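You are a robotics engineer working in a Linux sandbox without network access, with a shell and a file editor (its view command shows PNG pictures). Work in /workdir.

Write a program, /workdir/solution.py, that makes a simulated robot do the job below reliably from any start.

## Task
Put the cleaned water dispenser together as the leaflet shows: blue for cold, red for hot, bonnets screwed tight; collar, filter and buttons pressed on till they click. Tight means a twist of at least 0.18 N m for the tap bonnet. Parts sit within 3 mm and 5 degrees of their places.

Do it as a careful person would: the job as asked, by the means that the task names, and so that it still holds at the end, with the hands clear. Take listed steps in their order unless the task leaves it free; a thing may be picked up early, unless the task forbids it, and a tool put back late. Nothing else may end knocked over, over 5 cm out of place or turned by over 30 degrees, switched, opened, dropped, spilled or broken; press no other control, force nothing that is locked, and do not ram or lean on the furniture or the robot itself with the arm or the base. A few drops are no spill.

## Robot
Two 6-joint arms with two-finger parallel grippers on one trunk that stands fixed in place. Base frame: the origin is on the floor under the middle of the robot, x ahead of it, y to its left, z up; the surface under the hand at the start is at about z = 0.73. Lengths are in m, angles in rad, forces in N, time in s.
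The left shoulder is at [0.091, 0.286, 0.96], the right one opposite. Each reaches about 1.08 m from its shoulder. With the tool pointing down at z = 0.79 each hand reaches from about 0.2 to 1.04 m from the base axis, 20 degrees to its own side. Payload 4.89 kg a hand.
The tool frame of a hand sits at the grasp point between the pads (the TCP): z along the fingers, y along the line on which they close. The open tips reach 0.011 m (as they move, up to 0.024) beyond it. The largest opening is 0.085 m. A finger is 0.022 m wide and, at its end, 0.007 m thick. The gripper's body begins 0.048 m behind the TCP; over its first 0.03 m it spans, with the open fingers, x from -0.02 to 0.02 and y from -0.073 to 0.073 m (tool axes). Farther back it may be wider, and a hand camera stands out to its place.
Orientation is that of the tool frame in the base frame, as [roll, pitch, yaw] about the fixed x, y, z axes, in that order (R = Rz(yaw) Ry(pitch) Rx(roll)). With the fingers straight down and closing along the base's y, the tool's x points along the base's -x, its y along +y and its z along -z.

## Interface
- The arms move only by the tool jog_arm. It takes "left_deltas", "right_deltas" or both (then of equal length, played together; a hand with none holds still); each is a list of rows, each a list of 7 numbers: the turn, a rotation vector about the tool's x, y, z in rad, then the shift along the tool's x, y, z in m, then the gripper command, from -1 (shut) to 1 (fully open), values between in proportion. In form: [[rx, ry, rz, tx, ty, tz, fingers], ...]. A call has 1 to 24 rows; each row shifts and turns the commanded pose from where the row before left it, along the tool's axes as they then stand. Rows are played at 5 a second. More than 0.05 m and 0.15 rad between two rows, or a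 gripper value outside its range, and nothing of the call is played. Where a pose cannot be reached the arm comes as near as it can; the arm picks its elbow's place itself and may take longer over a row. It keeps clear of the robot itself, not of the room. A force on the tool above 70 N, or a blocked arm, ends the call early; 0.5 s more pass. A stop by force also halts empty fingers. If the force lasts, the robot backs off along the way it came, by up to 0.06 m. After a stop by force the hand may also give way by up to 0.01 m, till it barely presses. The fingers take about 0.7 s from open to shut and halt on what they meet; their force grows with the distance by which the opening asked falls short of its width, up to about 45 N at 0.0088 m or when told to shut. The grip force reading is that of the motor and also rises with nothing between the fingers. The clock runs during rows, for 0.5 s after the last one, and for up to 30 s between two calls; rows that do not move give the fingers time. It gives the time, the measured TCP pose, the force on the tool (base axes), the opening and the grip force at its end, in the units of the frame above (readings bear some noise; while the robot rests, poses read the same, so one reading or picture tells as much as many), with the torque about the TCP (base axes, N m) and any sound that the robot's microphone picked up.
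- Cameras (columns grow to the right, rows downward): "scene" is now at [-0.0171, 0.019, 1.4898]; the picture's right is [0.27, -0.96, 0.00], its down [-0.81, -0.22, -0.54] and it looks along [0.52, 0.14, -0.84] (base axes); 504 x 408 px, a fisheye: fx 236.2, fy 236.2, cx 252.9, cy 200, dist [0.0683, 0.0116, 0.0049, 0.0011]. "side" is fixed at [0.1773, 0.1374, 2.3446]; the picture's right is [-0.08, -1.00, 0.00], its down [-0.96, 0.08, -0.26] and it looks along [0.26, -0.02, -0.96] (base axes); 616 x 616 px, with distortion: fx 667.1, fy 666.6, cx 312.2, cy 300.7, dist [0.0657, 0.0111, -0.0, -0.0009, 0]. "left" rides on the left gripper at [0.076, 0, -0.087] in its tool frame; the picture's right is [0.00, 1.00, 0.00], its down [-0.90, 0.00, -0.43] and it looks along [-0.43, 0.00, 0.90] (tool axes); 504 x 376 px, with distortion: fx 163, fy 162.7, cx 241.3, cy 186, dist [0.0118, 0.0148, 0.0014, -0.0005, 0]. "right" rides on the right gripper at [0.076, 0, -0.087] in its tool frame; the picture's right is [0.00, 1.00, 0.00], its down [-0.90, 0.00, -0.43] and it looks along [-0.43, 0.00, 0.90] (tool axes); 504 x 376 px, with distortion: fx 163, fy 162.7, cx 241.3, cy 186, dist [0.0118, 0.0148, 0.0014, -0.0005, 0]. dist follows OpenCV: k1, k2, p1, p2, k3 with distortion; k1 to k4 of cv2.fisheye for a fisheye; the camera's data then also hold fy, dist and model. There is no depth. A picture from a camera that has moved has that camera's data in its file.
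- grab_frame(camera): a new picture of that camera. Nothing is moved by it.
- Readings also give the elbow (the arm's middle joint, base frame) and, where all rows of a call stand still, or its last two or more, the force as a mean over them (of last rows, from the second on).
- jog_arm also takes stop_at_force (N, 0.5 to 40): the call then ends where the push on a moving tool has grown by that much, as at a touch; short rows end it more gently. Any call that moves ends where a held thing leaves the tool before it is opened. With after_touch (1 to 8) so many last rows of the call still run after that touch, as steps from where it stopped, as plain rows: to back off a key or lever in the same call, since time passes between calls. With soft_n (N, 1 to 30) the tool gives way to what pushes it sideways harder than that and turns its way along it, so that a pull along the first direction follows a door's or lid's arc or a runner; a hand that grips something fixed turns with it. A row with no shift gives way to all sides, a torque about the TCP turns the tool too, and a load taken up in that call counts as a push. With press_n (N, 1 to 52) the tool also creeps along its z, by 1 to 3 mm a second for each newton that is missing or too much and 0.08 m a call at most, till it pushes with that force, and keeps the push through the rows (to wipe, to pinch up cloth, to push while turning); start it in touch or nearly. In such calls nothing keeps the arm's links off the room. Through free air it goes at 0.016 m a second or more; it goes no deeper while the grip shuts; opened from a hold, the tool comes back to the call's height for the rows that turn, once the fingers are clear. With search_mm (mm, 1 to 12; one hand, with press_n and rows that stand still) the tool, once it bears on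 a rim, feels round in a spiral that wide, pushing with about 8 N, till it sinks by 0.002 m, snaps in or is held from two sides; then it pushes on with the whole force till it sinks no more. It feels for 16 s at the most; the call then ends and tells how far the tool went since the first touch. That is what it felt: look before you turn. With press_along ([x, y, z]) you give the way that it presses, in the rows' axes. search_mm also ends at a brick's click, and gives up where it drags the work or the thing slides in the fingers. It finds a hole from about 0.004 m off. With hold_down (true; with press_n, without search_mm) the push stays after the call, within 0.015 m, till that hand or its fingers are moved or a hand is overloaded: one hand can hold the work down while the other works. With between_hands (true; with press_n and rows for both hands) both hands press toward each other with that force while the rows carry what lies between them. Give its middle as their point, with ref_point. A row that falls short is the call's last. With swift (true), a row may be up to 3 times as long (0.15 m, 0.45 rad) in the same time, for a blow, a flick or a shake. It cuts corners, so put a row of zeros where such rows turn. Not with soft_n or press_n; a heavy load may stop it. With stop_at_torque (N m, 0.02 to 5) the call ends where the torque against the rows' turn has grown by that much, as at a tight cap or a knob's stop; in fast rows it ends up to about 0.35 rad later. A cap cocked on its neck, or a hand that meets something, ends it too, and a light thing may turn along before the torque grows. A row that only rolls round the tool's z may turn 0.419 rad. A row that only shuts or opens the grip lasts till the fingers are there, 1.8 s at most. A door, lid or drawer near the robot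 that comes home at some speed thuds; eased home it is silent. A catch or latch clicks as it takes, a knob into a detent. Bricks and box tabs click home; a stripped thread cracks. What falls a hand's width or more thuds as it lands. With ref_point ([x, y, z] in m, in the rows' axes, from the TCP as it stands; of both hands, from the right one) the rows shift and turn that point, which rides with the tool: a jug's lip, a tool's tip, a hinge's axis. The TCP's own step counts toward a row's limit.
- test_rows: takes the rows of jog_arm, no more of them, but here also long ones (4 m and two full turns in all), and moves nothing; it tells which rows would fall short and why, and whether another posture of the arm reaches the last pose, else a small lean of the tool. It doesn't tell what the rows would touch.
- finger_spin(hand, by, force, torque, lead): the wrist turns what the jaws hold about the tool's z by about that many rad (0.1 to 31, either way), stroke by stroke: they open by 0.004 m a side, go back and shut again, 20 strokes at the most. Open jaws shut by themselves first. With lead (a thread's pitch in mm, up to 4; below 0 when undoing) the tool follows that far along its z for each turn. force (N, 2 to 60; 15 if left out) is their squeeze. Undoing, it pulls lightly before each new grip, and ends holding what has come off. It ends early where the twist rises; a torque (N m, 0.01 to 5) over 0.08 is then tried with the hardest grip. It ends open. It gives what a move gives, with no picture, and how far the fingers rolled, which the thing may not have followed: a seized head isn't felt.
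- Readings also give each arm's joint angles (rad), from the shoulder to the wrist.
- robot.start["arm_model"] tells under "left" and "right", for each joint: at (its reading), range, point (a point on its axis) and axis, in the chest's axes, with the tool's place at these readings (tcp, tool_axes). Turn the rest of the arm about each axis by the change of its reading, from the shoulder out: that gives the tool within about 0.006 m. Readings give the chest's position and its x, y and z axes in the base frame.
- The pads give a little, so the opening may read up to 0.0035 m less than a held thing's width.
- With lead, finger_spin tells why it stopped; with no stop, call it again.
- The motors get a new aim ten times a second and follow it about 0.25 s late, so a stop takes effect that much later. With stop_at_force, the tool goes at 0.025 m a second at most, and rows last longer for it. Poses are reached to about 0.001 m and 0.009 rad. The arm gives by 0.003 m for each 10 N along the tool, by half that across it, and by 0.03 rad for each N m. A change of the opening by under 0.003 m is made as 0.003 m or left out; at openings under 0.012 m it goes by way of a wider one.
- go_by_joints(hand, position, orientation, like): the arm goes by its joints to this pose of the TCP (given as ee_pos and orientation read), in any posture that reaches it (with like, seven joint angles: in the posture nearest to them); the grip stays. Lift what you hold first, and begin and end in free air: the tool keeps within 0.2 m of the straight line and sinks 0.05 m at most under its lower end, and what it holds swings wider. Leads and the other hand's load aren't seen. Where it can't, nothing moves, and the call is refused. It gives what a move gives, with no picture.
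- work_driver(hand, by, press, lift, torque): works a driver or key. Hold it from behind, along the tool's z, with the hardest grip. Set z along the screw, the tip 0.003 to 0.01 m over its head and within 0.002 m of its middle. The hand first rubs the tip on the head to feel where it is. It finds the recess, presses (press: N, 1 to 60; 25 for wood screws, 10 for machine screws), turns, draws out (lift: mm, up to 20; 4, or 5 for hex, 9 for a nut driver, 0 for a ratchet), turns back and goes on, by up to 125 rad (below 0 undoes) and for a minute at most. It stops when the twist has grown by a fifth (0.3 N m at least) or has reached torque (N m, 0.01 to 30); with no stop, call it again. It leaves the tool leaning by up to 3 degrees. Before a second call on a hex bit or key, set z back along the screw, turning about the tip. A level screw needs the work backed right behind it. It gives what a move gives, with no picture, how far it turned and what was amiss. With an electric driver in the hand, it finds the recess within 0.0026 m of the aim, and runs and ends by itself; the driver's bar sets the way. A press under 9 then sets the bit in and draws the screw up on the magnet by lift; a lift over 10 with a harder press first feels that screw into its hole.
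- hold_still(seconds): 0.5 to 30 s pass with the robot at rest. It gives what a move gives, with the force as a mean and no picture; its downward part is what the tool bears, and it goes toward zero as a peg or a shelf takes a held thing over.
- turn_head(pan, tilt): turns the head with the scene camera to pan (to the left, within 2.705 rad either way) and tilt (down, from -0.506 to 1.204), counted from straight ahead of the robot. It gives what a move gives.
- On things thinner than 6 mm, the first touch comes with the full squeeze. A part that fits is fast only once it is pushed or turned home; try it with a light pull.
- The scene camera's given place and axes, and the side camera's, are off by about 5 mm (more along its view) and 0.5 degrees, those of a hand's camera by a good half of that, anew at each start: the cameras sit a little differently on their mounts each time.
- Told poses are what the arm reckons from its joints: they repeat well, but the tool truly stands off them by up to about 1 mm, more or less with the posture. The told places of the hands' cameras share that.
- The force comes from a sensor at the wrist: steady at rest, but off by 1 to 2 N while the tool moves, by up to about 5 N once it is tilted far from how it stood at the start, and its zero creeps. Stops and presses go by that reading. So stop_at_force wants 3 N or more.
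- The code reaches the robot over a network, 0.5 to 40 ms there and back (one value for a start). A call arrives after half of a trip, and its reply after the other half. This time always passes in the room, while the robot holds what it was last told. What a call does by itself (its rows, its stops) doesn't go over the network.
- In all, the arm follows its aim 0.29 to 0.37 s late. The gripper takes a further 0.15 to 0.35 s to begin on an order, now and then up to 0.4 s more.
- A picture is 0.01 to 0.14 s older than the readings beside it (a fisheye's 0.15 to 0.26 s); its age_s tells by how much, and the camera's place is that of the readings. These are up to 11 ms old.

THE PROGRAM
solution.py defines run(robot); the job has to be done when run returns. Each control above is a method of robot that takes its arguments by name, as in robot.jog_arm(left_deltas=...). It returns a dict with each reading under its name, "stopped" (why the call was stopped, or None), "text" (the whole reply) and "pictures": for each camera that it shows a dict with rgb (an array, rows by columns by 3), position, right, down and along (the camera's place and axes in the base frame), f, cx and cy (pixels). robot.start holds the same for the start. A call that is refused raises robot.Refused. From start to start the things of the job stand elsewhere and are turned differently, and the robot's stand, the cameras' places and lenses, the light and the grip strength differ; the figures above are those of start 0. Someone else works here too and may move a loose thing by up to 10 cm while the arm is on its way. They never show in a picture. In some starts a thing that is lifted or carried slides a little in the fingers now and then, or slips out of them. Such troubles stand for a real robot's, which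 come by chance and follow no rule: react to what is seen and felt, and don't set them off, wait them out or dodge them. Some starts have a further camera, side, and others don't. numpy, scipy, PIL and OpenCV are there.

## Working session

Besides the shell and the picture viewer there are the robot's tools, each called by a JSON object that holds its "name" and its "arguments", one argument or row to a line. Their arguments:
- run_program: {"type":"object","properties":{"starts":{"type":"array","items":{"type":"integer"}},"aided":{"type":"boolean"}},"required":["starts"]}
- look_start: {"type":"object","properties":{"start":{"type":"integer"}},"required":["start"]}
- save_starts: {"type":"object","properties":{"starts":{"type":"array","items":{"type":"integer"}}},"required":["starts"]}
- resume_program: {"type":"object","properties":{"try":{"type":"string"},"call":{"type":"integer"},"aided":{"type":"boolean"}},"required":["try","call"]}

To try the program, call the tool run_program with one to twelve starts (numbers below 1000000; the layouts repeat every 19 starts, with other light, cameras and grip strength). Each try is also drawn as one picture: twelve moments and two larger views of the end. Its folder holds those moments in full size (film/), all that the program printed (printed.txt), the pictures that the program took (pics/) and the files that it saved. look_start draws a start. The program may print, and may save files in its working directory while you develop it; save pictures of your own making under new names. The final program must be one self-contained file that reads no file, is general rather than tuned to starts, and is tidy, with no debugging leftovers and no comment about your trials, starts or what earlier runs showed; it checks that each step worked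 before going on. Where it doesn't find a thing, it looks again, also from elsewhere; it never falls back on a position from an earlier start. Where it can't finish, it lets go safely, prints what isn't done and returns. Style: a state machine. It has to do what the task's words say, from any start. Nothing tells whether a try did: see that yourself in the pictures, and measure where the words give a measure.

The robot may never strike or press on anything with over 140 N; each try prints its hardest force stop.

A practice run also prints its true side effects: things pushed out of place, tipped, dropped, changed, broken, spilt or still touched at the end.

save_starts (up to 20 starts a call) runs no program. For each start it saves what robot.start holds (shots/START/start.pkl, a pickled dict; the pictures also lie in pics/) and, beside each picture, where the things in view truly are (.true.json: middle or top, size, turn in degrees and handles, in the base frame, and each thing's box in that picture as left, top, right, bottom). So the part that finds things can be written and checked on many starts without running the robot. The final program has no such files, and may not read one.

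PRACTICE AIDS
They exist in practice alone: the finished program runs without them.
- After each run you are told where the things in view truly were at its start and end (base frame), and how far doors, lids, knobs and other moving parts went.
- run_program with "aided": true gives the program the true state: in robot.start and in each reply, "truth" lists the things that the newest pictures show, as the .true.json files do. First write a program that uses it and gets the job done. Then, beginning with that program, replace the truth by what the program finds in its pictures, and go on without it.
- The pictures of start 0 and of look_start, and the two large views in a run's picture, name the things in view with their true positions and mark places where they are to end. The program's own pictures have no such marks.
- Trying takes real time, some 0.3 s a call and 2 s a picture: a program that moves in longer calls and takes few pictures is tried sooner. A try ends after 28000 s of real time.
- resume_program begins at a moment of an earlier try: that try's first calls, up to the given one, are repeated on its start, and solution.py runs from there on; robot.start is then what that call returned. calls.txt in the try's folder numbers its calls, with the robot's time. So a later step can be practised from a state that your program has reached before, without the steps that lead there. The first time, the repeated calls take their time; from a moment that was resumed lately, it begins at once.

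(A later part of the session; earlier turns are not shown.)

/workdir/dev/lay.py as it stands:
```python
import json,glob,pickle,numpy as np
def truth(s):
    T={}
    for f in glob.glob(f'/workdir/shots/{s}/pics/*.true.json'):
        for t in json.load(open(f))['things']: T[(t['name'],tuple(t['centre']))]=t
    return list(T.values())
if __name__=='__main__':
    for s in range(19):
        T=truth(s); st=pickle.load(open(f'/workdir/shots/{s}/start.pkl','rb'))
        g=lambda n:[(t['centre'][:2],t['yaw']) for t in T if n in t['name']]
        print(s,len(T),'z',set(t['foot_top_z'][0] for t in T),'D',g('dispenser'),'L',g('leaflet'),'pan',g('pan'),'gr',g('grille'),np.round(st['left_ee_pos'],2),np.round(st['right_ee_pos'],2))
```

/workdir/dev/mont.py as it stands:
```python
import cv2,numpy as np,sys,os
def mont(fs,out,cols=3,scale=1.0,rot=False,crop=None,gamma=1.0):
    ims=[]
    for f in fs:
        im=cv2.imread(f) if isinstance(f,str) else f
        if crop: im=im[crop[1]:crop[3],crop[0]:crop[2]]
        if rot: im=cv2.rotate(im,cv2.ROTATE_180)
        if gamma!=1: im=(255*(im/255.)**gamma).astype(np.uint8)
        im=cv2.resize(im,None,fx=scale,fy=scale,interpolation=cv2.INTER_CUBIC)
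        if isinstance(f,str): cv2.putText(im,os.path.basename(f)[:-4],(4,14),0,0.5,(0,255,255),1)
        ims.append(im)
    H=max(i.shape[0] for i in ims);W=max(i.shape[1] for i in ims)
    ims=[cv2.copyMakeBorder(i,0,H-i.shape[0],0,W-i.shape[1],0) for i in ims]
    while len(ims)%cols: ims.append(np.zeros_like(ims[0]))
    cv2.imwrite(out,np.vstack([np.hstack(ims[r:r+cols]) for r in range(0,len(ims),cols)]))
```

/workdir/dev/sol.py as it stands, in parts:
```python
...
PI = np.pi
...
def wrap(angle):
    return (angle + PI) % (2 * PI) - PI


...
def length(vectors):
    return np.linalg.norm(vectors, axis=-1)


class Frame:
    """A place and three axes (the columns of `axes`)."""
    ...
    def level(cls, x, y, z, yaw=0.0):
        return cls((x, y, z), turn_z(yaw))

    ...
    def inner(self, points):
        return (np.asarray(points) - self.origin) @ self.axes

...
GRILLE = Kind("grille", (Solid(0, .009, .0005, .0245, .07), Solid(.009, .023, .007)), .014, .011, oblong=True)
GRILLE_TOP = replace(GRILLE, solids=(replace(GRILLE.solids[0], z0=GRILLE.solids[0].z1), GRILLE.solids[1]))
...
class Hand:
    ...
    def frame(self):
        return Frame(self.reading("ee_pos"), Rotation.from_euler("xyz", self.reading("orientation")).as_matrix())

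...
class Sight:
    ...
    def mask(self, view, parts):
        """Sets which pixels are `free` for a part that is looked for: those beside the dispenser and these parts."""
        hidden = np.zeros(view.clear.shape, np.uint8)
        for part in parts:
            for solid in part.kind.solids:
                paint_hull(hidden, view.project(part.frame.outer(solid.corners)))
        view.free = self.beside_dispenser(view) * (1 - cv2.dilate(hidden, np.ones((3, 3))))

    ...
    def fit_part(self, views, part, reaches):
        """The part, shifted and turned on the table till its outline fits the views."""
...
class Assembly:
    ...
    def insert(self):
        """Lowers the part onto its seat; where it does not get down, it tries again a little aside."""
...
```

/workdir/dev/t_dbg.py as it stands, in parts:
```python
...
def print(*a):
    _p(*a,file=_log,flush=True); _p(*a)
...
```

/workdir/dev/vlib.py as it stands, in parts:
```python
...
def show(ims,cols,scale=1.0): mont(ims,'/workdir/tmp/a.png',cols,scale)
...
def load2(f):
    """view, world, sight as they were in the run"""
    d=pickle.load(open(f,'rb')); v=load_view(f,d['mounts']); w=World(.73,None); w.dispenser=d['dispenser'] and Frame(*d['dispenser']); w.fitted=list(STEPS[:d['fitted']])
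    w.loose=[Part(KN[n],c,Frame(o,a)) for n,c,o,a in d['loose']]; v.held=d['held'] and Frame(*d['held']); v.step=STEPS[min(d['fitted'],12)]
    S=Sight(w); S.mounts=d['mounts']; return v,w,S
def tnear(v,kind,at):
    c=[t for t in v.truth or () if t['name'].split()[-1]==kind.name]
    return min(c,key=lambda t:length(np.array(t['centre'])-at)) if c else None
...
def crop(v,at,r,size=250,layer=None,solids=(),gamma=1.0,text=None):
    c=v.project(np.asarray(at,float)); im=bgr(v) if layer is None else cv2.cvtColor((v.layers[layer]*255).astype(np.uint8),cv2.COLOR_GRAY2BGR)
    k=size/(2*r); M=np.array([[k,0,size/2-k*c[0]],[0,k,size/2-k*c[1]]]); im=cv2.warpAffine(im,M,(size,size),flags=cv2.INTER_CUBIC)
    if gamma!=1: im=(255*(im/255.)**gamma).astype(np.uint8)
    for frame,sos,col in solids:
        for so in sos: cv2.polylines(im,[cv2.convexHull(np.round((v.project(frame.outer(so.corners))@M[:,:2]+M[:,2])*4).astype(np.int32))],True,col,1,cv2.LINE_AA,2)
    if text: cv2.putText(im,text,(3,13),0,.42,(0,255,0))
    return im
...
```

{"name": "run_program", "arguments": {
  "starts": [223,224,225,226,227,228,229,234],
  "aided": true
}}

```text
start 223: the program ran to its end; ended at 701 s after 398 calls; force stops 0; side effects: none; picture: runs/050_start223/film.png
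truly, at the start (base frame, m): tank baffle middle [0.767, 0.301, 0.756], turned 164.0 degrees; tap valve middle [0.546, 0.076, 0.759], turned -28.0 degrees; tap spring middle [0.857, 0.268, 0.742], turned 135.0 degrees; tap valve middle [0.551, -0.182, 0.759], turned -17.0 degrees; tap spring middle [0.708, 0.186, 0.742], turned -13.0 degrees; drip pan middle [0.579, 0.226, 0.742], turned 105.0 degrees; drip grille middle [0.653, -0.296, 0.741], turned 118.0 degrees; bottle collar middle [0.912, -0.391, 0.758], turned 6.0 degrees; air filter middle [0.798, -0.142, 0.743], turned 88.0 degrees; tap bonnet middle [0.907, -0.135, 0.74], turned 66.0 degrees; tap button middle [0.768, 0.403, 0.738], turned 0.0 degrees; tap bonnet middle [0.671, -0.181, 0.74], turned 144.0 degrees; tap button middle [0.533, -0.022, 0.738], turned 104.0 degrees; desk water dispenser middle [0.72, 0.0, 0.837], turned -90.0 degrees
truly, at the end (base frame, m): tank baffle middle [0.767, 0.301, 0.756], turned 164.0 degrees; tap valve middle [0.546, 0.076, 0.759], turned -28.0 degrees; tap spring middle [0.857, 0.268, 0.742], turned 135.0 degrees; tap valve middle [0.551, -0.182, 0.759], turned -17.0 degrees; tap spring middle [0.708, 0.186, 0.742], turned -13.0 degrees; drip pan middle [0.599, 0.198, 0.742], turned 158.0 degrees; drip grille middle [0.653, -0.296, 0.741], turned 118.0 degrees; bottle collar middle [0.912, -0.391, 0.758], turned 6.0 degrees; air filter middle [0.798, -0.142, 0.743], turned 88.0 degrees; tap bonnet middle [0.907, -0.135, 0.74], turned 66.0 degrees; tap button middle [0.768, 0.403, 0.738], turned 0.0 degrees; tap bonnet middle [0.671, -0.181, 0.74], turned 144.0 degrees; tap button middle [0.533, -0.022, 0.738], turned 104.0 degrees
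grille: the part is no longer where it was
grille: the part is no longer where it was
grille: the part is no longer where it was
grille: the part is no longer where it was
Not done: grille, collar, baffle, filter, cold valve, hot valve, cold spring, hot spring, cold bonnet, hot bonnet, cold button, hot button

start 224: the program ran to its end; ended at 859 s after 520 calls; force stops 0; side effects: none; picture: runs/050_start224/film.png
truly, at the start (base frame, m): tank baffle middle [0.686, 0.397, 0.756], turned 117.0 degrees; tap valve middle [0.503, -0.234, 0.759], turned 54.0 degrees; tap spring middle [0.613, 0.21, 0.742], turned 92.0 degrees; tap valve middle [0.668, 0.25, 0.759], turned 58.0 degrees; tap spring middle [0.546, 0.157, 0.742], turned -61.0 degrees; drip pan middle [0.477, 0.324, 0.742], turned 110.0 degrees; drip grille middle [0.446, -0.341, 0.741], turned 91.0 degrees; bottle collar middle [0.792, -0.202, 0.758], turned -97.0 degrees; air filter middle [0.443, -0.13, 0.743], turned 154.0 degrees; tap bonnet middle [0.594, -0.317, 0.74], turned -4.0 degrees; tap button middle [0.738, 0.13, 0.738], turned 105.0 degrees; tap bonnet middle [0.446, -0.183, 0.74], turned 75.0 degrees; tap button middle [0.68, -0.345, 0.738], turned 13.0 degrees; desk water dispenser middle [0.62, 0.0, 0.837], turned -90.0 degrees
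truly, at the end (base frame, m): tank baffle middle [0.686, 0.397, 0.756], turned 117.0 degrees; tap valve middle [0.503, -0.234, 0.759], turned 54.0 degrees; tap spring middle [0.613, 0.21, 0.742], turned 92.0 degrees; tap valve middle [0.668, 0.25, 0.759], turned 58.0 degrees; tap spring middle [0.546, 0.157, 0.742], turned -61.0 degrees; drip pan middle [0.441, 0.267, 0.742], turned 114.0 degrees; drip grille middle [0.466, 0.399, 0.741], turned 170.0 degrees; bottle collar middle [0.821, -0.209, 0.758], turned -106.0 degrees; air filter middle [0.443, -0.13, 0.743], turned 154.0 degrees; tap bonnet middle [0.594, -0.317, 0.74], turned -4.0 degrees; tap button middle [0.738, 0.13, 0.738], turned 105.0 degrees; tap bonnet middle [0.446, -0.183, 0.74], turned 75.0 degrees; tap button middle [0.68, -0.345, 0.738], turned 13.0 degrees
collar: it slipped out of the fingers
The dispenser is put together.

start 225: the program ran to its end; ended at 919 s after 520 calls; force stops 0; side effects: wd tray was dropped, not set down; wd collar was dropped, not set down; picture: runs/050_start225/film.png
truly, at the start (base frame, m): tank baffle middle [0.66, 0.366, 0.756], turned 99.0 degrees; tap valve middle [0.44, 0.174, 0.759], turned 96.0 degrees; tap spring middle [0.633, 0.197, 0.742], turned 101.0 degrees; tap valve middle [0.487, -0.087, 0.759], turned -87.0 degrees; tap spring middle [0.346, 0.046, 0.742], turned 120.0 degrees; drip pan middle [0.48, 0.323, 0.742], turned 89.0 degrees; drip grille middle [0.361, -0.257, 0.741], turned -75.0 degrees; bottle collar middle [0.641, -0.148, 0.758], turned -48.0 degrees; air filter middle [0.507, -0.128, 0.743], turned -81.0 degrees; tap bonnet middle [0.491, -0.285, 0.74], turned 36.0 degrees; tap button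 middle [0.486, 0.434, 0.738], turned -112.0 degrees; tap bonnet middle [0.334, -0.068, 0.74], turned 156.0 degrees; tap button middle [0.432, -0.087, 0.738], turned -11.0 degrees; desk water dispenser middle [0.52, 0.05, 0.837], turned -90.0 degrees
truly, at the end (base frame, m): tank baffle middle [0.685, 0.382, 0.756], turned 142.0 degrees; tap valve middle [0.44, 0.174, 0.759], turned 96.0 degrees; tap spring middle [0.633, 0.197, 0.742], turned 101.0 degrees; tap valve middle [0.487, -0.087, 0.759], turned -87.0 degrees; tap spring middle [0.346, 0.046, 0.742], turned 120.0 degrees; drip pan middle [0.565, 0.275, 0.742], turned -16.0 degrees; drip grille middle [0.35, -0.177, 0.741], turned -40.0 degrees; bottle collar middle [0.628, -0.159, 0.758], turned -61.0 degrees; air filter middle [0.507, -0.128, 0.743], turned -81.0 degrees; tap bonnet middle [0.491, -0.285, 0.74], turned 36.0 degrees; tap button middle [0.486, 0.434, 0.738], turned -112.0 degrees; tap bonnet middle [0.334, -0.068, 0.74], turned 156.0 degrees; tap button middle [0.432, -0.087, 0.738], turned -11.0 degrees
drip pan: the part is no longer where it was
The dispenser is put together.

start 226: the program ran to its end; ended at 608 s after 359 calls; force stops 0; side effects: wd collar was dropped, not set down; picture: runs/050_start226/film.png
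truly, at the start (base frame, m): tank baffle middle [0.672, 0.421, 0.756], turned 130.0 degrees; tap valve middle [0.738, -0.101, 0.759], turned -105.0 degrees; tap spring middle [0.639, 0.243, 0.742], turned 42.0 degrees; tap valve middle [0.58, 0.151, 0.759], turned -125.0 degrees; tap spring middle [0.731, 0.229, 0.742], turned -53.0 degrees; drip pan middle [0.457, 0.224, 0.742], turned -118.0 degrees; drip grille middle [0.528, -0.397, 0.741], turned -179.0 degrees; bottle collar middle [0.704, -0.359, 0.758], turned -97.0 degrees; air filter middle [0.456, -0.321, 0.743], turned -91.0 degrees; tap bonnet middle [0.459, -0.188, 0.74], turned -82.0 degrees; tap button middle [0.764, 0.083, 0.738], turned 165.0 degrees; tap bonnet middle [0.382, -0.172, 0.74], turned 169.0 degrees; tap button middle [0.411, -0.374, 0.738], turned 33.0 degrees; desk water dispenser middle [0.57, 0.0, 0.837], turned -90.0 degrees
truly, at the end (base frame, m): tank baffle middle [0.672, 0.421, 0.756], turned 130.0 degrees; tap valve middle [0.738, -0.101, 0.759], turned -105.0 degrees; tap spring middle [0.639, 0.243, 0.742], turned 42.0 degrees; tap valve middle [0.58, 0.151, 0.759], turned -125.0 degrees; tap spring middle [0.731, 0.229, 0.742], turned -53.0 degrees; drip pan middle [0.408, 0.208, 0.742], turned -93.0 degrees; drip grille middle [0.517, -0.338, 0.741], turned -135.0 degrees; bottle collar middle [0.713, -0.263, 0.758], turned -105.0 degrees; air filter middle [0.456, -0.321, 0.743], turned -91.0 degrees; tap bonnet middle [0.459, -0.188, 0.74], turned -82.0 degrees; tap button middle [0.764, 0.083, 0.738], turned 165.0 degrees; tap bonnet middle [0.382, -0.172, 0.74], turned 169.0 degrees; tap button middle [0.411, -0.374, 0.738], turned 33.0 degrees
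The dispenser is put together.

start 227: the program ran to its end; ended at 769 s after 432 calls; force stops 0; side effects: wd collar was dropped, not set down; wd tray was dropped, not set down; picture: runs/050_start227/film.png
truly, at the start (base frame, m): tank baffle middle [0.79, 0.225, 0.756], turned 97.0 degrees; tap valve middle [0.859, 0.058, 0.759], turned -34.0 degrees; tap spring middle [0.517, 0.093, 0.742], turned -92.0 degrees; tap valve middle [0.686, 0.202, 0.759], turned 145.0 degrees; tap spring middle [0.589, 0.184, 0.742], turned -7.0 degrees; drip pan middle [0.508, 0.327, 0.742], turned -87.0 degrees; drip grille middle [0.549, -0.324, 0.741], turned 105.0 degrees; bottle collar middle [0.767, -0.408, 0.758], turned 75.0 degrees; air filter middle [0.881, -0.101, 0.743], turned -88.0 degrees; tap bonnet middle [0.689, -0.265, 0.74], turned 161.0 degrees; tap button middle [0.689, 0.262, 0.738], turned -166.0 degrees; tap bonnet middle [0.641, -0.379, 0.74], turned 91.0 degrees; tap button middle [0.62, -0.196, 0.738], turned -89.0 degrees; desk water dispenser middle [0.67, -0.05, 0.837], turned -90.0 degrees
truly, at the end (base frame, m): tank baffle middle [0.79, 0.225, 0.756], turned 97.0 degrees; tap valve middle [0.859, 0.058, 0.759], turned -34.0 degrees; tap spring middle [0.517, 0.093, 0.742], turned -92.0 degrees; tap valve middle [0.686, 0.202, 0.759], turned 145.0 degrees; tap spring middle [0.589, 0.184, 0.742], turned -7.0 degrees; drip pan middle [0.611, 0.276, 0.742], turned -157.0 degrees; drip grille middle [0.552, 0.364, 0.741], turned -25.0 degrees; bottle collar middle [0.724, -0.234, 0.758], turned 25.0 degrees; air filter middle [0.881, -0.101, 0.743], turned -88.0 degrees; tap bonnet middle [0.648, -0.299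, 0.74], turned -167.0 degrees; tap button middle [0.71, 0.196, 0.738], turned -50.0 degrees; tap bonnet middle [0.641, -0.379, 0.74], turned 91.0 degrees; tap button middle [0.62, -0.196, 0.738], turned -89.0 degrees
drip pan: the part is no longer where it was
The dispenser is put together.

start 228: the program ran to its end; ended at 337 s after 194 calls; force stops 0; side effects: none; picture: runs/050_start228/film.png
truly, at the start (base frame, m): tank baffle middle [0.589, 0.503, 0.756], turned -92.0 degrees; tap valve middle [0.462, -0.051, 0.759], turned -124.0 degrees; tap spring middle [0.688, 0.382, 0.742], turned 71.0 degrees; tap valve middle [0.48, 0.249, 0.759], turned 142.0 degrees; tap spring middle [0.615, 0.375, 0.742], turned 70.0 degrees; drip pan middle [0.427, 0.364, 0.742], turned -94.0 degrees; drip grille middle [0.54, -0.372, 0.741], turned 39.0 degrees; bottle collar middle [0.637, -0.22, 0.758], turned -178.0 degrees; air filter middle [0.676, -0.083, 0.743], turned -122.0 degrees; tap bonnet middle [0.784, -0.002, 0.74], turned 23.0 degrees; tap button middle [0.673, 0.274, 0.738], turned 87.0 degrees; tap bonnet middle [0.561, -0.059, 0.74], turned -161.0 degrees; tap button middle [0.47, -0.174, 0.738], turned -146.0 degrees; desk water dispenser middle [0.57, 0.1, 0.837], turned -90.0 degrees
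truly, at the end (base frame, m): tank baffle middle [0.589, 0.503, 0.756], turned -92.0 degrees; tap valve middle [0.462, -0.051, 0.759], turned -124.0 degrees; tap spring middle [0.688, 0.382, 0.742], turned 71.0 degrees; tap valve middle [0.459, 0.206, 0.739], turned 128.0 degrees; tap spring middle [0.615, 0.375, 0.742], turned 70.0 degrees; drip pan middle [0.497, 0.275, 0.769], turned -105.0 degrees; drip grille middle [0.522, -0.249, 0.741], turned 12.0 degrees; bottle collar middle [0.613, -0.194, 0.763], turned 171.0 degrees; air filter middle [0.676, -0.083, 0.743], turned -122.0 degrees; tap bonnet middle [0.784, -0.002, 0.74], turned 23.0 degrees; tap button middle [0.673, 0.274, 0.738], turned 87.0 degrees; tap bonnet middle [0.561, -0.059, 0.74], turned -161.0 degrees; tap button middle [0.47, -0.174, 0.738], turned -146.0 degrees
The dispenser is put together.

start 229: the program ran to its end; ended at 650 s after 375 calls; force stops 0; side effects: none; picture: runs/050_start229/film.png
truly, at the start (base frame, m): tank baffle middle [0.64, 0.402, 0.756], turned -85.0 degrees; tap valve middle [0.716, -0.095, 0.759], turned -179.0 degrees; tap spring middle [0.456, 0.172, 0.742], turned 43.0 degrees; tap valve middle [0.695, 0.291, 0.759], turned 50.0 degrees; tap spring middle [0.503, 0.309, 0.742], turned -146.0 degrees; drip pan middle [0.441, 0.432, 0.742], turned 77.0 degrees; drip grille middle [0.518, -0.363, 0.741], turned 90.0 degrees; bottle collar middle [0.725, -0.255, 0.758], turned -42.0 degrees; air filter middle [0.395, -0.225, 0.743], turned -59.0 degrees; tap bonnet middle [0.587, -0.225, 0.74], turned 149.0 degrees; tap button middle [0.39, 0.201, 0.738], turned -162.0 degrees; tap bonnet middle [0.448, -0.117, 0.74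], turned -106.0 degrees; tap button middle [0.698, 0.205, 0.738], turned 22.0 degrees; desk water dispenser middle [0.57, 0.05, 0.837], turned -90.0 degrees; leaflet middle [0.844, 0.389, 0.863], turned -85.0 degrees
truly, at the end (base frame, m): tank baffle middle [0.64, 0.402, 0.756], turned -85.0 degrees; tap valve middle [0.858, 0.039, 0.737], turned 135.0 degrees; tap spring middle [0.456, 0.172, 0.742], turned 43.0 degrees; tap valve middle [0.695, 0.291, 0.759], turned 50.0 degrees; tap spring middle [0.483, 0.323, 0.742], turned -140.0 degrees; drip pan middle [0.497, 0.276, 0.742], turned 31.0 degrees; drip grille middle [0.441, 0.479, 0.741], turned 124.0 degrees; bottle collar middle [0.648, -0.107, 0.758], turned -55.0 degrees; air filter middle [0.395, -0.225, 0.743], turned -59.0 degrees; tap bonnet middle [0.587, -0.225, 0.74], turned 149.0 degrees; tap button middle [0.39, 0.201, 0.738], turned -162.0 degrees; tap bonnet middle [0.448, -0.117, 0.74], turned -106.0 degrees; tap button middle [0.698, 0.205, 0.738], turned 22.0 degrees
The dispenser is put together.

start 234: the program ran to its end; ended at 829 s after 472 calls; force stops 0; side effects: wd collar was dropped, not set down; picture: runs/050_start234/film.png
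truly, at the start (base frame, m): tank baffle middle [0.611, 0.276, 0.756], turned -43.0 degrees; tap valve middle [0.669, -0.322, 0.759], turned -69.0 degrees; tap spring middle [0.717, 0.184, 0.742], turned -153.0 degrees; tap valve middle [0.419, 0.151, 0.759], turned -85.0 degrees; tap spring middle [0.645, 0.105, 0.742], turned 54.0 degrees; drip pan middle [0.494, 0.109, 0.742], turned -75.0 degrees; drip grille middle [0.561, -0.291, 0.741], turned -66.0 degrees; bottle collar middle [0.78, -0.466, 0.758], turned -87.0 degrees; air filter middle [0.403, -0.377, 0.743], turned -118.0 degrees; tap bonnet middle [0.748, -0.247, 0.74], turned -22.0 degrees; tap button middle [0.387, 0.013, 0.738], turned 53.0 degrees; tap bonnet middle [0.466, -0.237, 0.74], turned 142.0 degrees; tap button middle [0.365, -0.119, 0.738], turned 107.0 degrees; desk water dispenser middle [0.57, -0.1, 0.837], turned -90.0 degrees
truly, at the end (base frame, m): tank baffle middle [0.632, 0.292, 0.756], turned -47.0 degrees; tap valve middle [0.669, -0.322, 0.759], turned -69.0 degrees; tap spring middle [0.717, 0.184, 0.742], turned -153.0 degrees; tap valve middle [0.418, 0.154, 0.759], turned -87.0 degrees; tap spring middle [0.645, 0.105, 0.742], turned 54.0 degrees; drip pan middle [0.453, 0.078, 0.742], turned 48.0 degrees; drip grille middle [0.475, -0.304, 0.741], turned -2.0 degrees; bottle collar middle [0.758, -0.338, 0.758], turned -101.0 degrees; air filter middle [0.403, -0.377, 0.743], turned -118.0 degrees; tap bonnet middle [0.748, -0.247, 0.74], turned -22.0 degrees; tap button middle [0.387, 0.013, 0.738], turned 53.0 degrees; tap bonnet middle [0.466, -0.237, 0.74], turned 142.0 degrees; tap button middle [0.365, -0.119, 0.738], turned 107.0 degrees
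The dispenser is put together.
```

```bash
cd /workdir && rm -rf runs/050_*/pics; for d in runs/050_*; do echo $d; grep -A1 "^DROP" $d/log.txt | grep -E "^DROP|centre" | cut -c1-330; done | awk '/DROP/{n[$2]++; if ($NF!="0)") print; next} {print} END{for(k in n) print k,n[k]}'; grep -h "^DROP" runs/050_*/log.txt | awk '{print $2,$8}' | sort -k1,1 -k2n | awk '{a[$1]=a[$1]" "$2} END{for(k in a) print k,a[k]}'; tail -22 runs/050_start223/log.txt | cut -c1-250
```

```text
runs/050_start223
runs/050_start224
DROP pan w 3 lean -35 h 41 -> None
runs/050_start225
DROP pan w 3 lean 55 h 56 -> None
runs/050_start226
DROP grille w 50 lean 50 h 83 -> None
runs/050_start227
DROP pan w 3 lean -40 h 63 -> None
runs/050_start228
DROP pan w 3 lean -40 h 184 -> ([0.497, 0.275, 0.769], 90)
    {'name': 'drip pan', 'centre': [0.497, 0.275, 0.769], 'size': [0.15, 0.058, 0.024], 'yaw': -105.0, 'tilt': 90, 'foot_top_z': [0.73, 0.808]}
DROP grille w 50 lean 45 h 170 -> ([0.535, -0.248, 0.759], 14)
    {'name': 'drip grille', 'centre': [0.535, -0.248, 0.759], 'size': [0.141, 0.05, 0.023], 'yaw': 9.0, 'tilt': 14, 'foot_top_z': [0.73, 0.787]}
DROP collar w 20 lean 0 h 162 -> ([0.613, -0.194, 0.763], 6)
    {'name': 'bottle collar', 'centre': [0.613, -0.194, 0.763], 'size': [0.124, 0.124, 0.056], 'yaw': 171.0, 'tilt': 6, 'foot_top_z': [0.725, 0.8]}
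runs/050_start229
DROP pan w 3 lean -35 h 90 -> None
runs/050_start234
pan 34
grille 32
collar 37
pan  40 41 41 41 41 41 42 44 44 44 48 49 49 51 52 52 54 54 55 56 56 62 62 63 66 84 90 96 136 148 161 176 184 253
grille  21 25 40 41 41 42 42 43 43 44 47 48 49 50 51 52 52 53 55 56 57 59 60 64 83 89 101 101 127 156 170 224
collar  61 63 64 64 64 65 88 88 88 88 88 112 112 113 113 136 137 137 160 161 162 179 185 185 185 185 209 209 209 232 233 233 233 233 233 234 234
   in grasp call 128 pic 44 at t 368 D [142.9 240.8  32.7] w 0.0644 []
   dispenser [0.1 0.3 0. ] -0.02 1546 0.85
SEARCHED t 437 views 12 parts 12 D err None ['gri 0.91', 'col 0.86', 'but 0.83', 'but 0.83', 'baf 0.82', 'fil 0.80', 'bon 0.76', 'bon 0.69', 'val 0.69', 'val 0.67', 'spr 0.51', 'spr 0.41'] {'left': array([-3.2,  1. ,  4.6, -8. , -1.5,  0.8]), 'right'
grille t 463 cpu 46 right cost 2.6 lean -45 -45 
   follow [-1.1  2.6  0. ] 65 1.0 err [ 1.6 -1.9 -2.3] 
   follow [ 4.3 -7.9  0. ] 57 0.98 err [-4.8 -1.8  4.1] 
grille: the part is no longer where it was
   in grasp call 159 pic 58 at t 471 D [143.2 240.1  32.2] w 0.0644 []
   dispenser [-0.1 -0.1  0. ] -0.01 1839 0.84
SEARCHED t 540 views 12 parts 12 D err None ['gri 0.91', 'but 0.80', 'but 0.79', 'baf 0.78', 'col 0.78', 'bon 0.77', 'fil 0.74', 'bon 0.72', 'val 0.68', 'val 0.67', 'spr 0.50', 'spr 0.47'] {'left': array([-3.2,  1. ,  4.6, -8. , -1.5,  0.8]), 'right'
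grille t 566 cpu 56 right cost 2.6 lean -45 -45 
   follow [-0.9  2.   0. ] 64 0.98 err [ 1.2 -2.  -1.9] 
   follow [ 4.3 -7.4  0. ] 58 0.97 err [-4.9 -1.7  4.1] 
grille: the part is no longer where it was
   in grasp call 191 pic 72 at t 578 D [142.3 240.4  32.8] w 0.0644 []
   dispenser [ 0.  -0.1  0. ] 0.02 1645 0.87
SEARCHED t 653 views 12 parts 12 D err None ['gri 0.89', 'baf 0.87', 'col 0.81', 'but 0.81', 'fil 0.80', 'but 0.79', 'bon 0.78', 'bon 0.73', 'val 0.66', 'val 0.65', 'spr 0.46', 'spr 0.43'] {'left': array([-3.2,  1. ,  4.6, -8. , -1.5,  0.8]), 'right'
grille t 679 cpu 67 right cost 2.6 lean -45 -45 
   follow [-1.   2.2  0. ] 64 0.98 err [ 1.5 -1.9 -2.2] 
   follow [ 4.5 -8.3  0. ] 57 0.95 err [-5.2 -1.8  4.5] 
grille: the part is no longer where it was
Not done: grille, collar, baffle, filter, cold valve, hot valve, cold spring, hot spring, cold bonnet, hot bonnet, cold button, hot button
```

```bash
cd /workdir && ls runs/050_start223/*grille.pkl | grep -E "inspect|grasp" | head; cat > dev/m18.py <<'E'
import sys; sys.path.insert(0,'dev')
from vlib import *
ims=[]
for f in sorted(glob.glob('runs/050_start223/*_inspect_grille.pkl'))[:1]+sorted(glob.glob('runs/050_start223/*_grasp_grille.pkl'))[:1]:
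    v,w,S=load2(f); w.fitted=[]
    p=[q for q in w.loose if q.kind is GRILLE][0]; t=tnear(v,GRILLE,p.middle); T=Frame.level(*t['centre'][:2],.73,np.radians(t['yaw'])+PI/2)
    S.mask(v,[o for o in w.loose if o is not p])
    fits=[S.fit_part([v],replace(p,kind=k),(8,4,2,2)) for k in (GRILLE,GRILLE_TOP)]
    for q in fits: print(f[-25:],T.inner(q.frame.origin)*1e3,np.degrees(wrap(2*(q.frame.yaw-T.yaw))/2),q.edges,q.share,'before',T.inner(p.frame.origin)*1e3)
    for layer in (None,'grey'):
        ims.append(crop(v,p.middle,110,480,layer,[(T,GRILLE.solids,(0,255,0))]+[(q.frame,q.kind.solids,c) for q,c in zip(fits,((0,0,255),(255,0,0)))]))
    ims.append(crop(v,p.middle,110,480))
show(ims,3)
E
python dev/m18.py
```

```text
runs/050_start223/043_inspect_grille.pkl
runs/050_start223/044_grasp_grille.pkl
runs/050_start223/057_inspect_grille.pkl
runs/050_start223/058_grasp_grille.pkl
runs/050_start223/071_inspect_grille.pkl
runs/050_start223/072_grasp_grille.pkl
runs/050_start223/085_inspect_grille.pkl
runs/050_start223/086_grasp_grille.pkl
23/043_inspect_grille.pkl [2.02 3.56 0.  ] -0.17414925640581824 66 0.9545454545454546 before [2.26 0.1  0.  ]
23/043_inspect_grille.pkl [ 2.05 -1.94  0.  ] -0.049475037057158965 63 1.0 before [2.26 0.1  0.  ]
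t223/044_grasp_grille.pkl [1.8  7.25 0.  ] 0.04691220213547126 58 0.9655172413793104 before [ 2.01 -2.06  0.  ]
t223/044_grasp_grille.pkl [ 1.92 -2.37  0.  ] 0.32882124137132734 55 0.9272727272727272 before [ 2.01 -2.06  0.  ]
```

View /workdir/tmp/a.png

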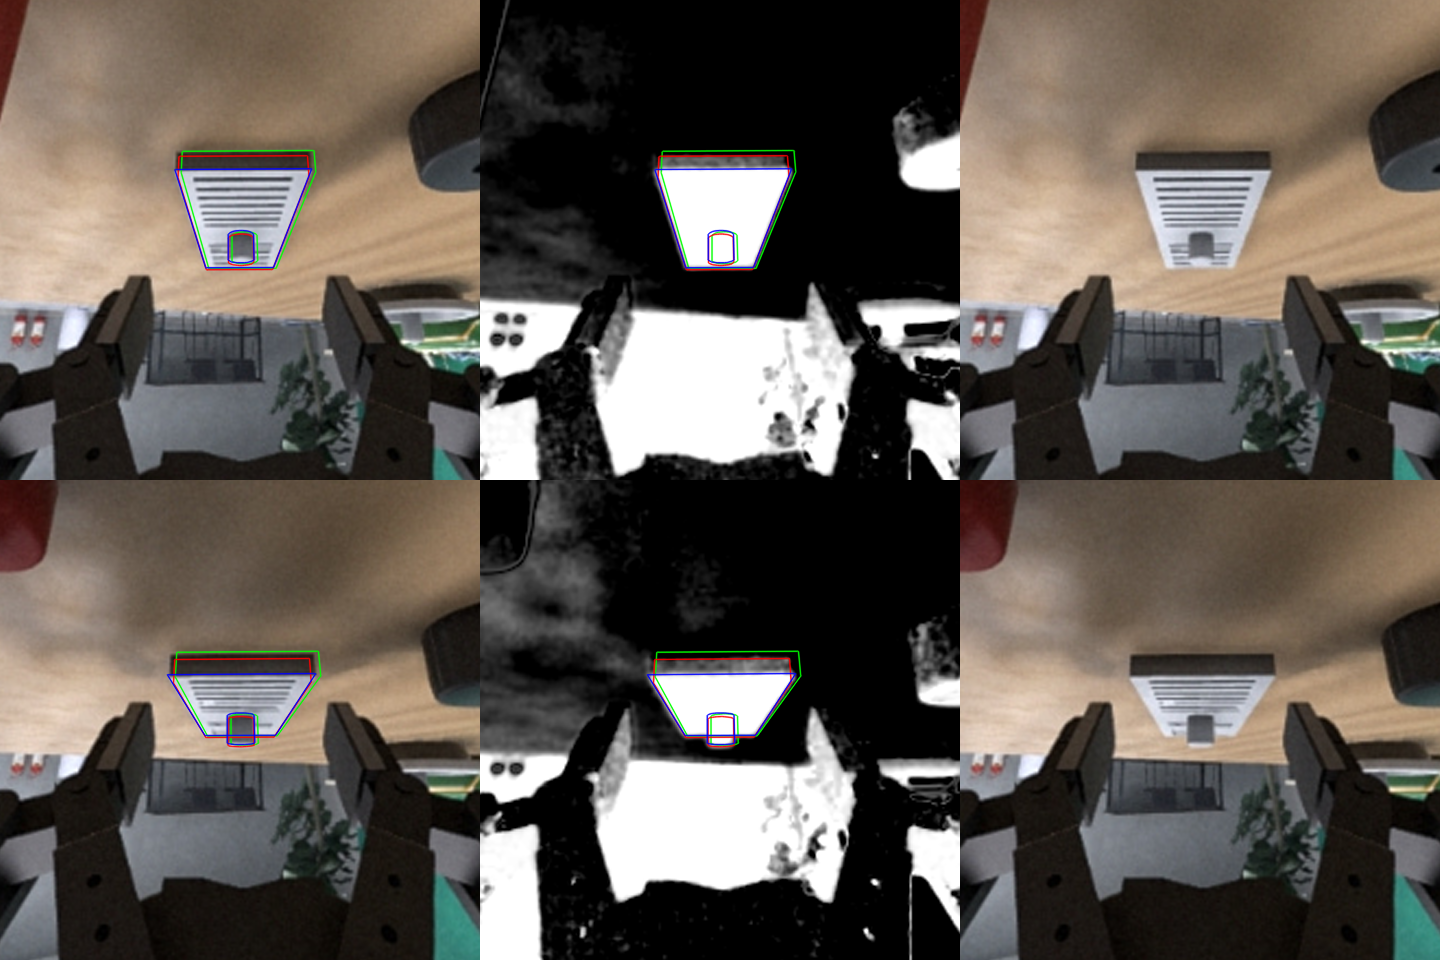

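```bash
cd /workdir && cat > dev/m19.py <<'E'
import sys; sys.path.insert(0,'dev')
from vlib import *
R=[]
for f in sorted(glob.glob('runs/0[45]*/*_inspect_grille.pkl')+glob.glob('runs/0[45]*/*_grasp_grille.pkl')):
    v,w,S=load2(f); w.fitted=[]
    ps=[q for q in w.loose if q.kind is GRILLE]
    if not ps or not v.truth: continue
    p=ps[0]; t=tnear(v,GRILLE,p.middle)
    if not t or length(p.middle-v.tool.origin)>.15: continue
    T=Frame.level(*t['centre'][:2],.73,np.radians(t['yaw'])+PI/2)
    S.mask(v,[o for o in w.loose if o is not p])
    fits=[S.fit_part([v],replace(p,kind=k),(8,4,2,2)) for k in (GRILLE,GRILLE_TOP)]
    lean=np.degrees(np.arctan2(v.tool.axes[2,0],-v.tool.axes[2,2]))
    e=[length(T.inner(q.frame.origin))*1e3 for q in fits]; sh=[q.share for q in fits]; mv=[length(q.frame.origin-p.frame.origin)*1e3 for q in fits]
    R.append((lean,*e,*sh,*mv))
    if max(e)>2.5: print(f[5:],f'lean {lean:.0f}','err',np.array(e),'share',np.array(sh),'moved',np.array(mv))
R=np.array(R); print(len(R))
for name,pick in dict(full=0*R[:,0],top=0*R[:,0]+1,share=R[:,4]>R[:,3],pen=R[:,4]-.02*R[:,6]>R[:,3]-.02*R[:,5],bias=R[:,4]+.1>R[:,3]).items():
    e=np.where(pick>0,R[:,2],R[:,1]); print(name,e.mean().round(2),np.quantile(e,[.5,.9,1]))
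E
python dev/m19.py
```

```text
048_start211/029_inspect_grille.pkl lean 55 err [2.68 3.48] share [1.   0.99] moved [2.49 3.31]
048_start211/030_grasp_grille.pkl lean 55 err [2.63 3.82] share [1. 1.] moved [0.48 1.16]
048_start214/028_inspect_grille.pkl lean 55 err [2.17 3.02] share [1. 1.] moved [1.31 2.14]
048_start214/029_grasp_grille.pkl lean 55 err [1.88 3.16] share [1. 1.] moved [0.37 1.01]
048_start215/025_inspect_grille.pkl lean 55 err [2.13 3.2 ] share [1. 1.] moved [1.99 2.16]
048_start215/026_grasp_grille.pkl lean 55 err [1.68 3.04] share [0.99 1.  ] moved [1.64 0.24]
048_start217/026_inspect_grille.pkl lean 50 err [2.69 2.99] share [1. 1.] moved [2.35 2.61]
048_start217/027_grasp_grille.pkl lean 50 err [2.5  3.09] share [1.   0.99] moved [0.21 0.48]
048_start218/025_inspect_grille.pkl lean -45 err [1.94 4.37] share [1.   0.68] moved [1.31 3.8 ]
050_start223/043_inspect_grille.pkl lean -45 err [4.09 2.82] share [0.95 1.  ] moved [3.47 2.05]
050_start223/044_grasp_grille.pkl lean -45 err [7.47 3.05] share [0.97 0.93] moved [9.31 0.32]
050_start223/057_inspect_grille.pkl lean -45 err [3.89 3.43] share [0.97 0.98] moved [3.34 2.93]
050_start223/058_grasp_grille.pkl lean -45 err [6.55 3.13] share [0.96 0.93] moved [9.03 0.21]
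050_start223/071_inspect_grille.pkl lean -45 err [4.49 2.93] share [0.94 0.98] moved [3.93 2.11]
050_start223/072_grasp_grille.pkl lean -45 err [6.72 3.7 ] share [0.97 0.89] moved [8.69 1.08]
050_start223/085_inspect_grille.pkl lean -45 err [4.29 3.23] share [0.95 0.98] moved [4.08 2.41]
050_start223/086_grasp_grille.pkl lean -45 err [7.27 3.38] share [0.95 0.91] moved [9.65 0.15]
050_start224/042_inspect_grille.pkl lean 55 err [1.98 2.87] share [1. 1.] moved [1.98 2.87]
050_start224/043_grasp_grille.pkl lean 55 err [1.75 2.82] share [0.99 0.98] moved [0.42 0.91]
050_start224/046_inspect_grille.pkl lean 55 err [1.82 2.56] share [1. 1.] moved [1.82 2.56]
050_start224/047_grasp_grille.pkl lean 55 err [1.69 2.58] share [0.98 0.98] moved [0.26 0.86]
050_start225/055_inspect_grille.pkl lean 50 err [2.86 3.24] share [1. 1.] moved [3.39 3.76]
050_start225/056_grasp_grille.pkl lean 50 err [2.7  3.32] share [1. 1.] moved [0.33 0.47]
050_start225/059_inspect_grille.pkl lean 50 err [3.72 4.  ] share [1. 1.] moved [3.72 4.  ]
050_start225/060_grasp_grille.pkl lean 50 err [3.49 4.11] share [1. 1.] moved [0.43 0.45]
050_start225/063_inspect_grille.pkl lean 50 err [3.39 3.7 ] share [0.97 0.96] moved [3.39 3.7 ]
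050_start225/064_grasp_grille.pkl lean 50 err [2.82 3.41] share [0.98 0.97] moved [0.66 0.07]
050_start225/067_inspect_grille.pkl lean 50 err [3.61 3.89] share [0.88 0.87] moved [3.61 3.89]
050_start225/068_grasp_grille.pkl lean 50 err [3.14 3.75] share [0.88 0.88] moved [0.63 0.35]
050_start225/071_inspect_grille.pkl lean 50 err [3.3  3.66] share [0.9 0.9] moved [3.3  3.66]
050_start225/072_grasp_grille.pkl lean 50 err [3.1  3.63] share [0.9 0.9] moved [0.26 0.31]
050_start225/076_grasp_grille.pkl lean 50 err [2.1  2.55] share [0.81 0.81] moved [0.02 0.51]
050_start227/039_inspect_grille.pkl lean 55 err [3.12 3.74] share [1. 1.] moved [4.09 4.9 ]
050_start227/040_grasp_grille.pkl lean 55 err [2.54 3.39] share [1. 1.] moved [0.62 0.84]
050_start227/043_inspect_grille.pkl lean 55 err [3.34 4.04] share [1. 1.] moved [3.34 4.04]
050_start227/044_grasp_grille.pkl lean 55 err [2.86 3.77] share [1. 1.] moved [0.72 0.53]
050_start227/047_inspect_grille.pkl lean 55 err [2.69 3.34] share [1. 1.] moved [2.69 3.34]
050_start227/048_grasp_grille.pkl lean 55 err [2.33 3.39] share [1. 1.] moved [0.52 0.85]
050_start227/051_inspect_grille.pkl lean -45 err [1.79 2.82] share [1.   0.68] moved [1.79 2.82]
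050_start227/052_grasp_grille.pkl lean -45 err [3.17 1.55] share [0.94 0.53] moved [2.17 1.23]Traceback (most recent call last):
  File "/workdir/dev/m19.py", line 5, in <module>
    v,w,S=load2(f); w.fitted=[]
          ~~~~~^^^
  File "/workdir/dev/vlib.py", line 29, in load2
    w.loose=[Part(KN[n],c,Frame(o,a)) for n,c,o,a in d['loose']]; v.held=d['held'] and Frame(*d['held']); v.step=STEPS[min(d['fitted'],12)]
                  ~~^^^
KeyError: 'x'
```

```bash
cd /workdir && sed -i "s/    v,w,S=load2(f); w.fitted=\[\]/    KN['x']=Kind('x',(Solid(0,.08,.08),),0,0); v,w,S=load2(f); w.fitted=[]/; s/if max(e)>2.5: print/if abs(e[0]-e[1])>2: print/" dev/m19.py && python dev/m19.py; cat dev/ed.py; grep -n "DEBUG" src/*.py | cut -c1-170
```

```text
048_start218/025_inspect_grille.pkl lean -45 err [1.94 4.37] share [1.   0.68] moved [1.31 3.8 ]
050_start223/044_grasp_grille.pkl lean -45 err [7.47 3.05] share [0.97 0.93] moved [9.31 0.32]
050_start223/058_grasp_grille.pkl lean -45 err [6.55 3.13] share [0.96 0.93] moved [9.03 0.21]
050_start223/072_grasp_grille.pkl lean -45 err [6.72 3.7 ] share [0.97 0.89] moved [8.69 1.08]
050_start223/086_grasp_grille.pkl lean -45 err [7.27 3.38] share [0.95 0.91] moved [9.65 0.15]
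92
full 2.14 [1.92 3.6  7.47]
top 2.32 [2.35 3.7  4.37]
share 2.15 [1.92 3.39 7.47]
pen 2.01 [1.92 3.38 3.77]
bias 2.32 [2.33 3.69 4.11]
def sub(f,a,b):
    f='/workdir/src/'+f if '/' not in f else f
    s=open(f).read(); assert s.count(a)==1,(f,a,s.count(a)); open(f,'w').write(s.replace(a,b))
def between(f,a,b,new):
    f='/workdir/src/'+f if '/' not in f else f
    s=open(f).read(); assert s.count(a)==1,(f,a,s.count(a)); i=s.index(a); j=s.index(b,i+1) if b else len(s); open(f,'w').write(s[:i]+new+s[j:])
src/a_head.py:31:def DEBUG(*a, **k):
src/f2_sight.py:94:        DEBUG("calibrated", round(share, 2))
src/f2_sight.py:115:        DEBUG("dispenser", start.inner(frame.origin) * 1e3, round(np.degrees(wrap(frame.yaw - start.yaw)), 2), expected, round(share, 2))
src/f2_sight.py:204:                    DEBUG("rival", round(np.degrees(rival.frame.tilt)), round(rival.score, 2), round(found.score, 2)) if rival.score > found.score - 0
src/f2_sight.py:207:        DEBUG("follow", part.kind.name, (found.middle - part.middle) * 1e3, found.edges, round(found.share, 2), part=found)
src/f2_sight.py:227:            DEBUG("socket", round(facing, 2), round(depth, 2))
src/f2_sight.py:245:        DEBUG("seated", len(points), round(float(view.shows(step.colour, points).mean()), 2) if len(points) else None)
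src/f2_sight.py:261:        DEBUG("holes", ripple.shape[1], round(np.max(match / (length(ripple) * np.sqrt(ripple.shape[1] / 2) + 1e-9)), 2))
src/f2_sight.py:272:        DEBUG("coils", round(float(pale[:-1].mean() / np.median(pale[-1])), 2))
src/f2_sight.py:282:        DEBUG("seated", seat.inner(frame.origin) * 1e3, expected, round(share, 2))
src/f2_sight.py:296:        DEBUG("seated", seat.inner(frame.origin) * 1e3, expected, len(points), round(share, 2), round(float(rim.max()), 2))
src/g_job.py:64:                DEBUG("state", state.__name__, job=self)
src/g_job.py:88:        DEBUG("no route", hand.side, hand.pose, goal, job=self) if not way else None
src/g_job.py:190:            DEBUG("on face", face.z1, [(world.dispenser.inner(part.middle) * 1e3, round(part.score, 2), round(np.degrees(part.frame.tilt))) for part in w
src/g_job.py:230:                    DEBUG("shove", side, np.degrees(pose[3:]), self.world.dispenser.inner(pose[:3]) * 1e3, shift @ self.world.dispenser.axes * 1e3)
src/g_job.py:272:        DEBUG("held", job=self)
src/g_job.py:322:        DEBUG("aligned", job=self)
src/g_job.py:336:        DEBUG("down", round(self.height_left() * 1e3, 1), self.hand.reading("force"))
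src/g_job.py:351:            DEBUG("search", self.link.reply["stopped"])
src/g_job.py:363:                DEBUG("aside", aside * 1e3)
src/g_job.py:376:        DEBUG("peek") if self.step.kind is GRILLE else None
src/g_job.py:391:                    DEBUG("snap at", force)
src/g_job.py:428:            DEBUG("stroke", np.r_[(first_push - hand.reading("force"))[:2], (push - hand.reading("force"))[:2]], "twist", round(twist, 2), "by", round(st
src/g_job.py:454:        DEBUG("dipped", self.world.dispenser.inner(hand.frame.outer(end)) * 1e3, hand.reading("force"))
src/g_job.py:457:        DEBUG("rail", self.world.dispenser.inner(hand.frame.outer(end)) * 1e3, hand.reading("force"))
src/g_job.py:460:        DEBUG("down", round(self.height_left() * 1e3, 1), self.world.dispenser.inner(hand.frame.outer(end)) * 1e3, hand.reading("force"))
src/g_job.py:464:        DEBUG("slid", self.world.dispenser.inner(self.carried.frame.origin) * 1e3, hand.reading("force"))
src/g_job.py:479:                    DEBUG("nudged", way, beyond, side, bool(self.link.reply["stopped"]), np.degrees(pose[3:]), self.world.clutter.trim, round((self.hand.
src/g_job.py:481:                    DEBUG("peek")
src/g_job.py:513:        DEBUG("done", job=self)
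```

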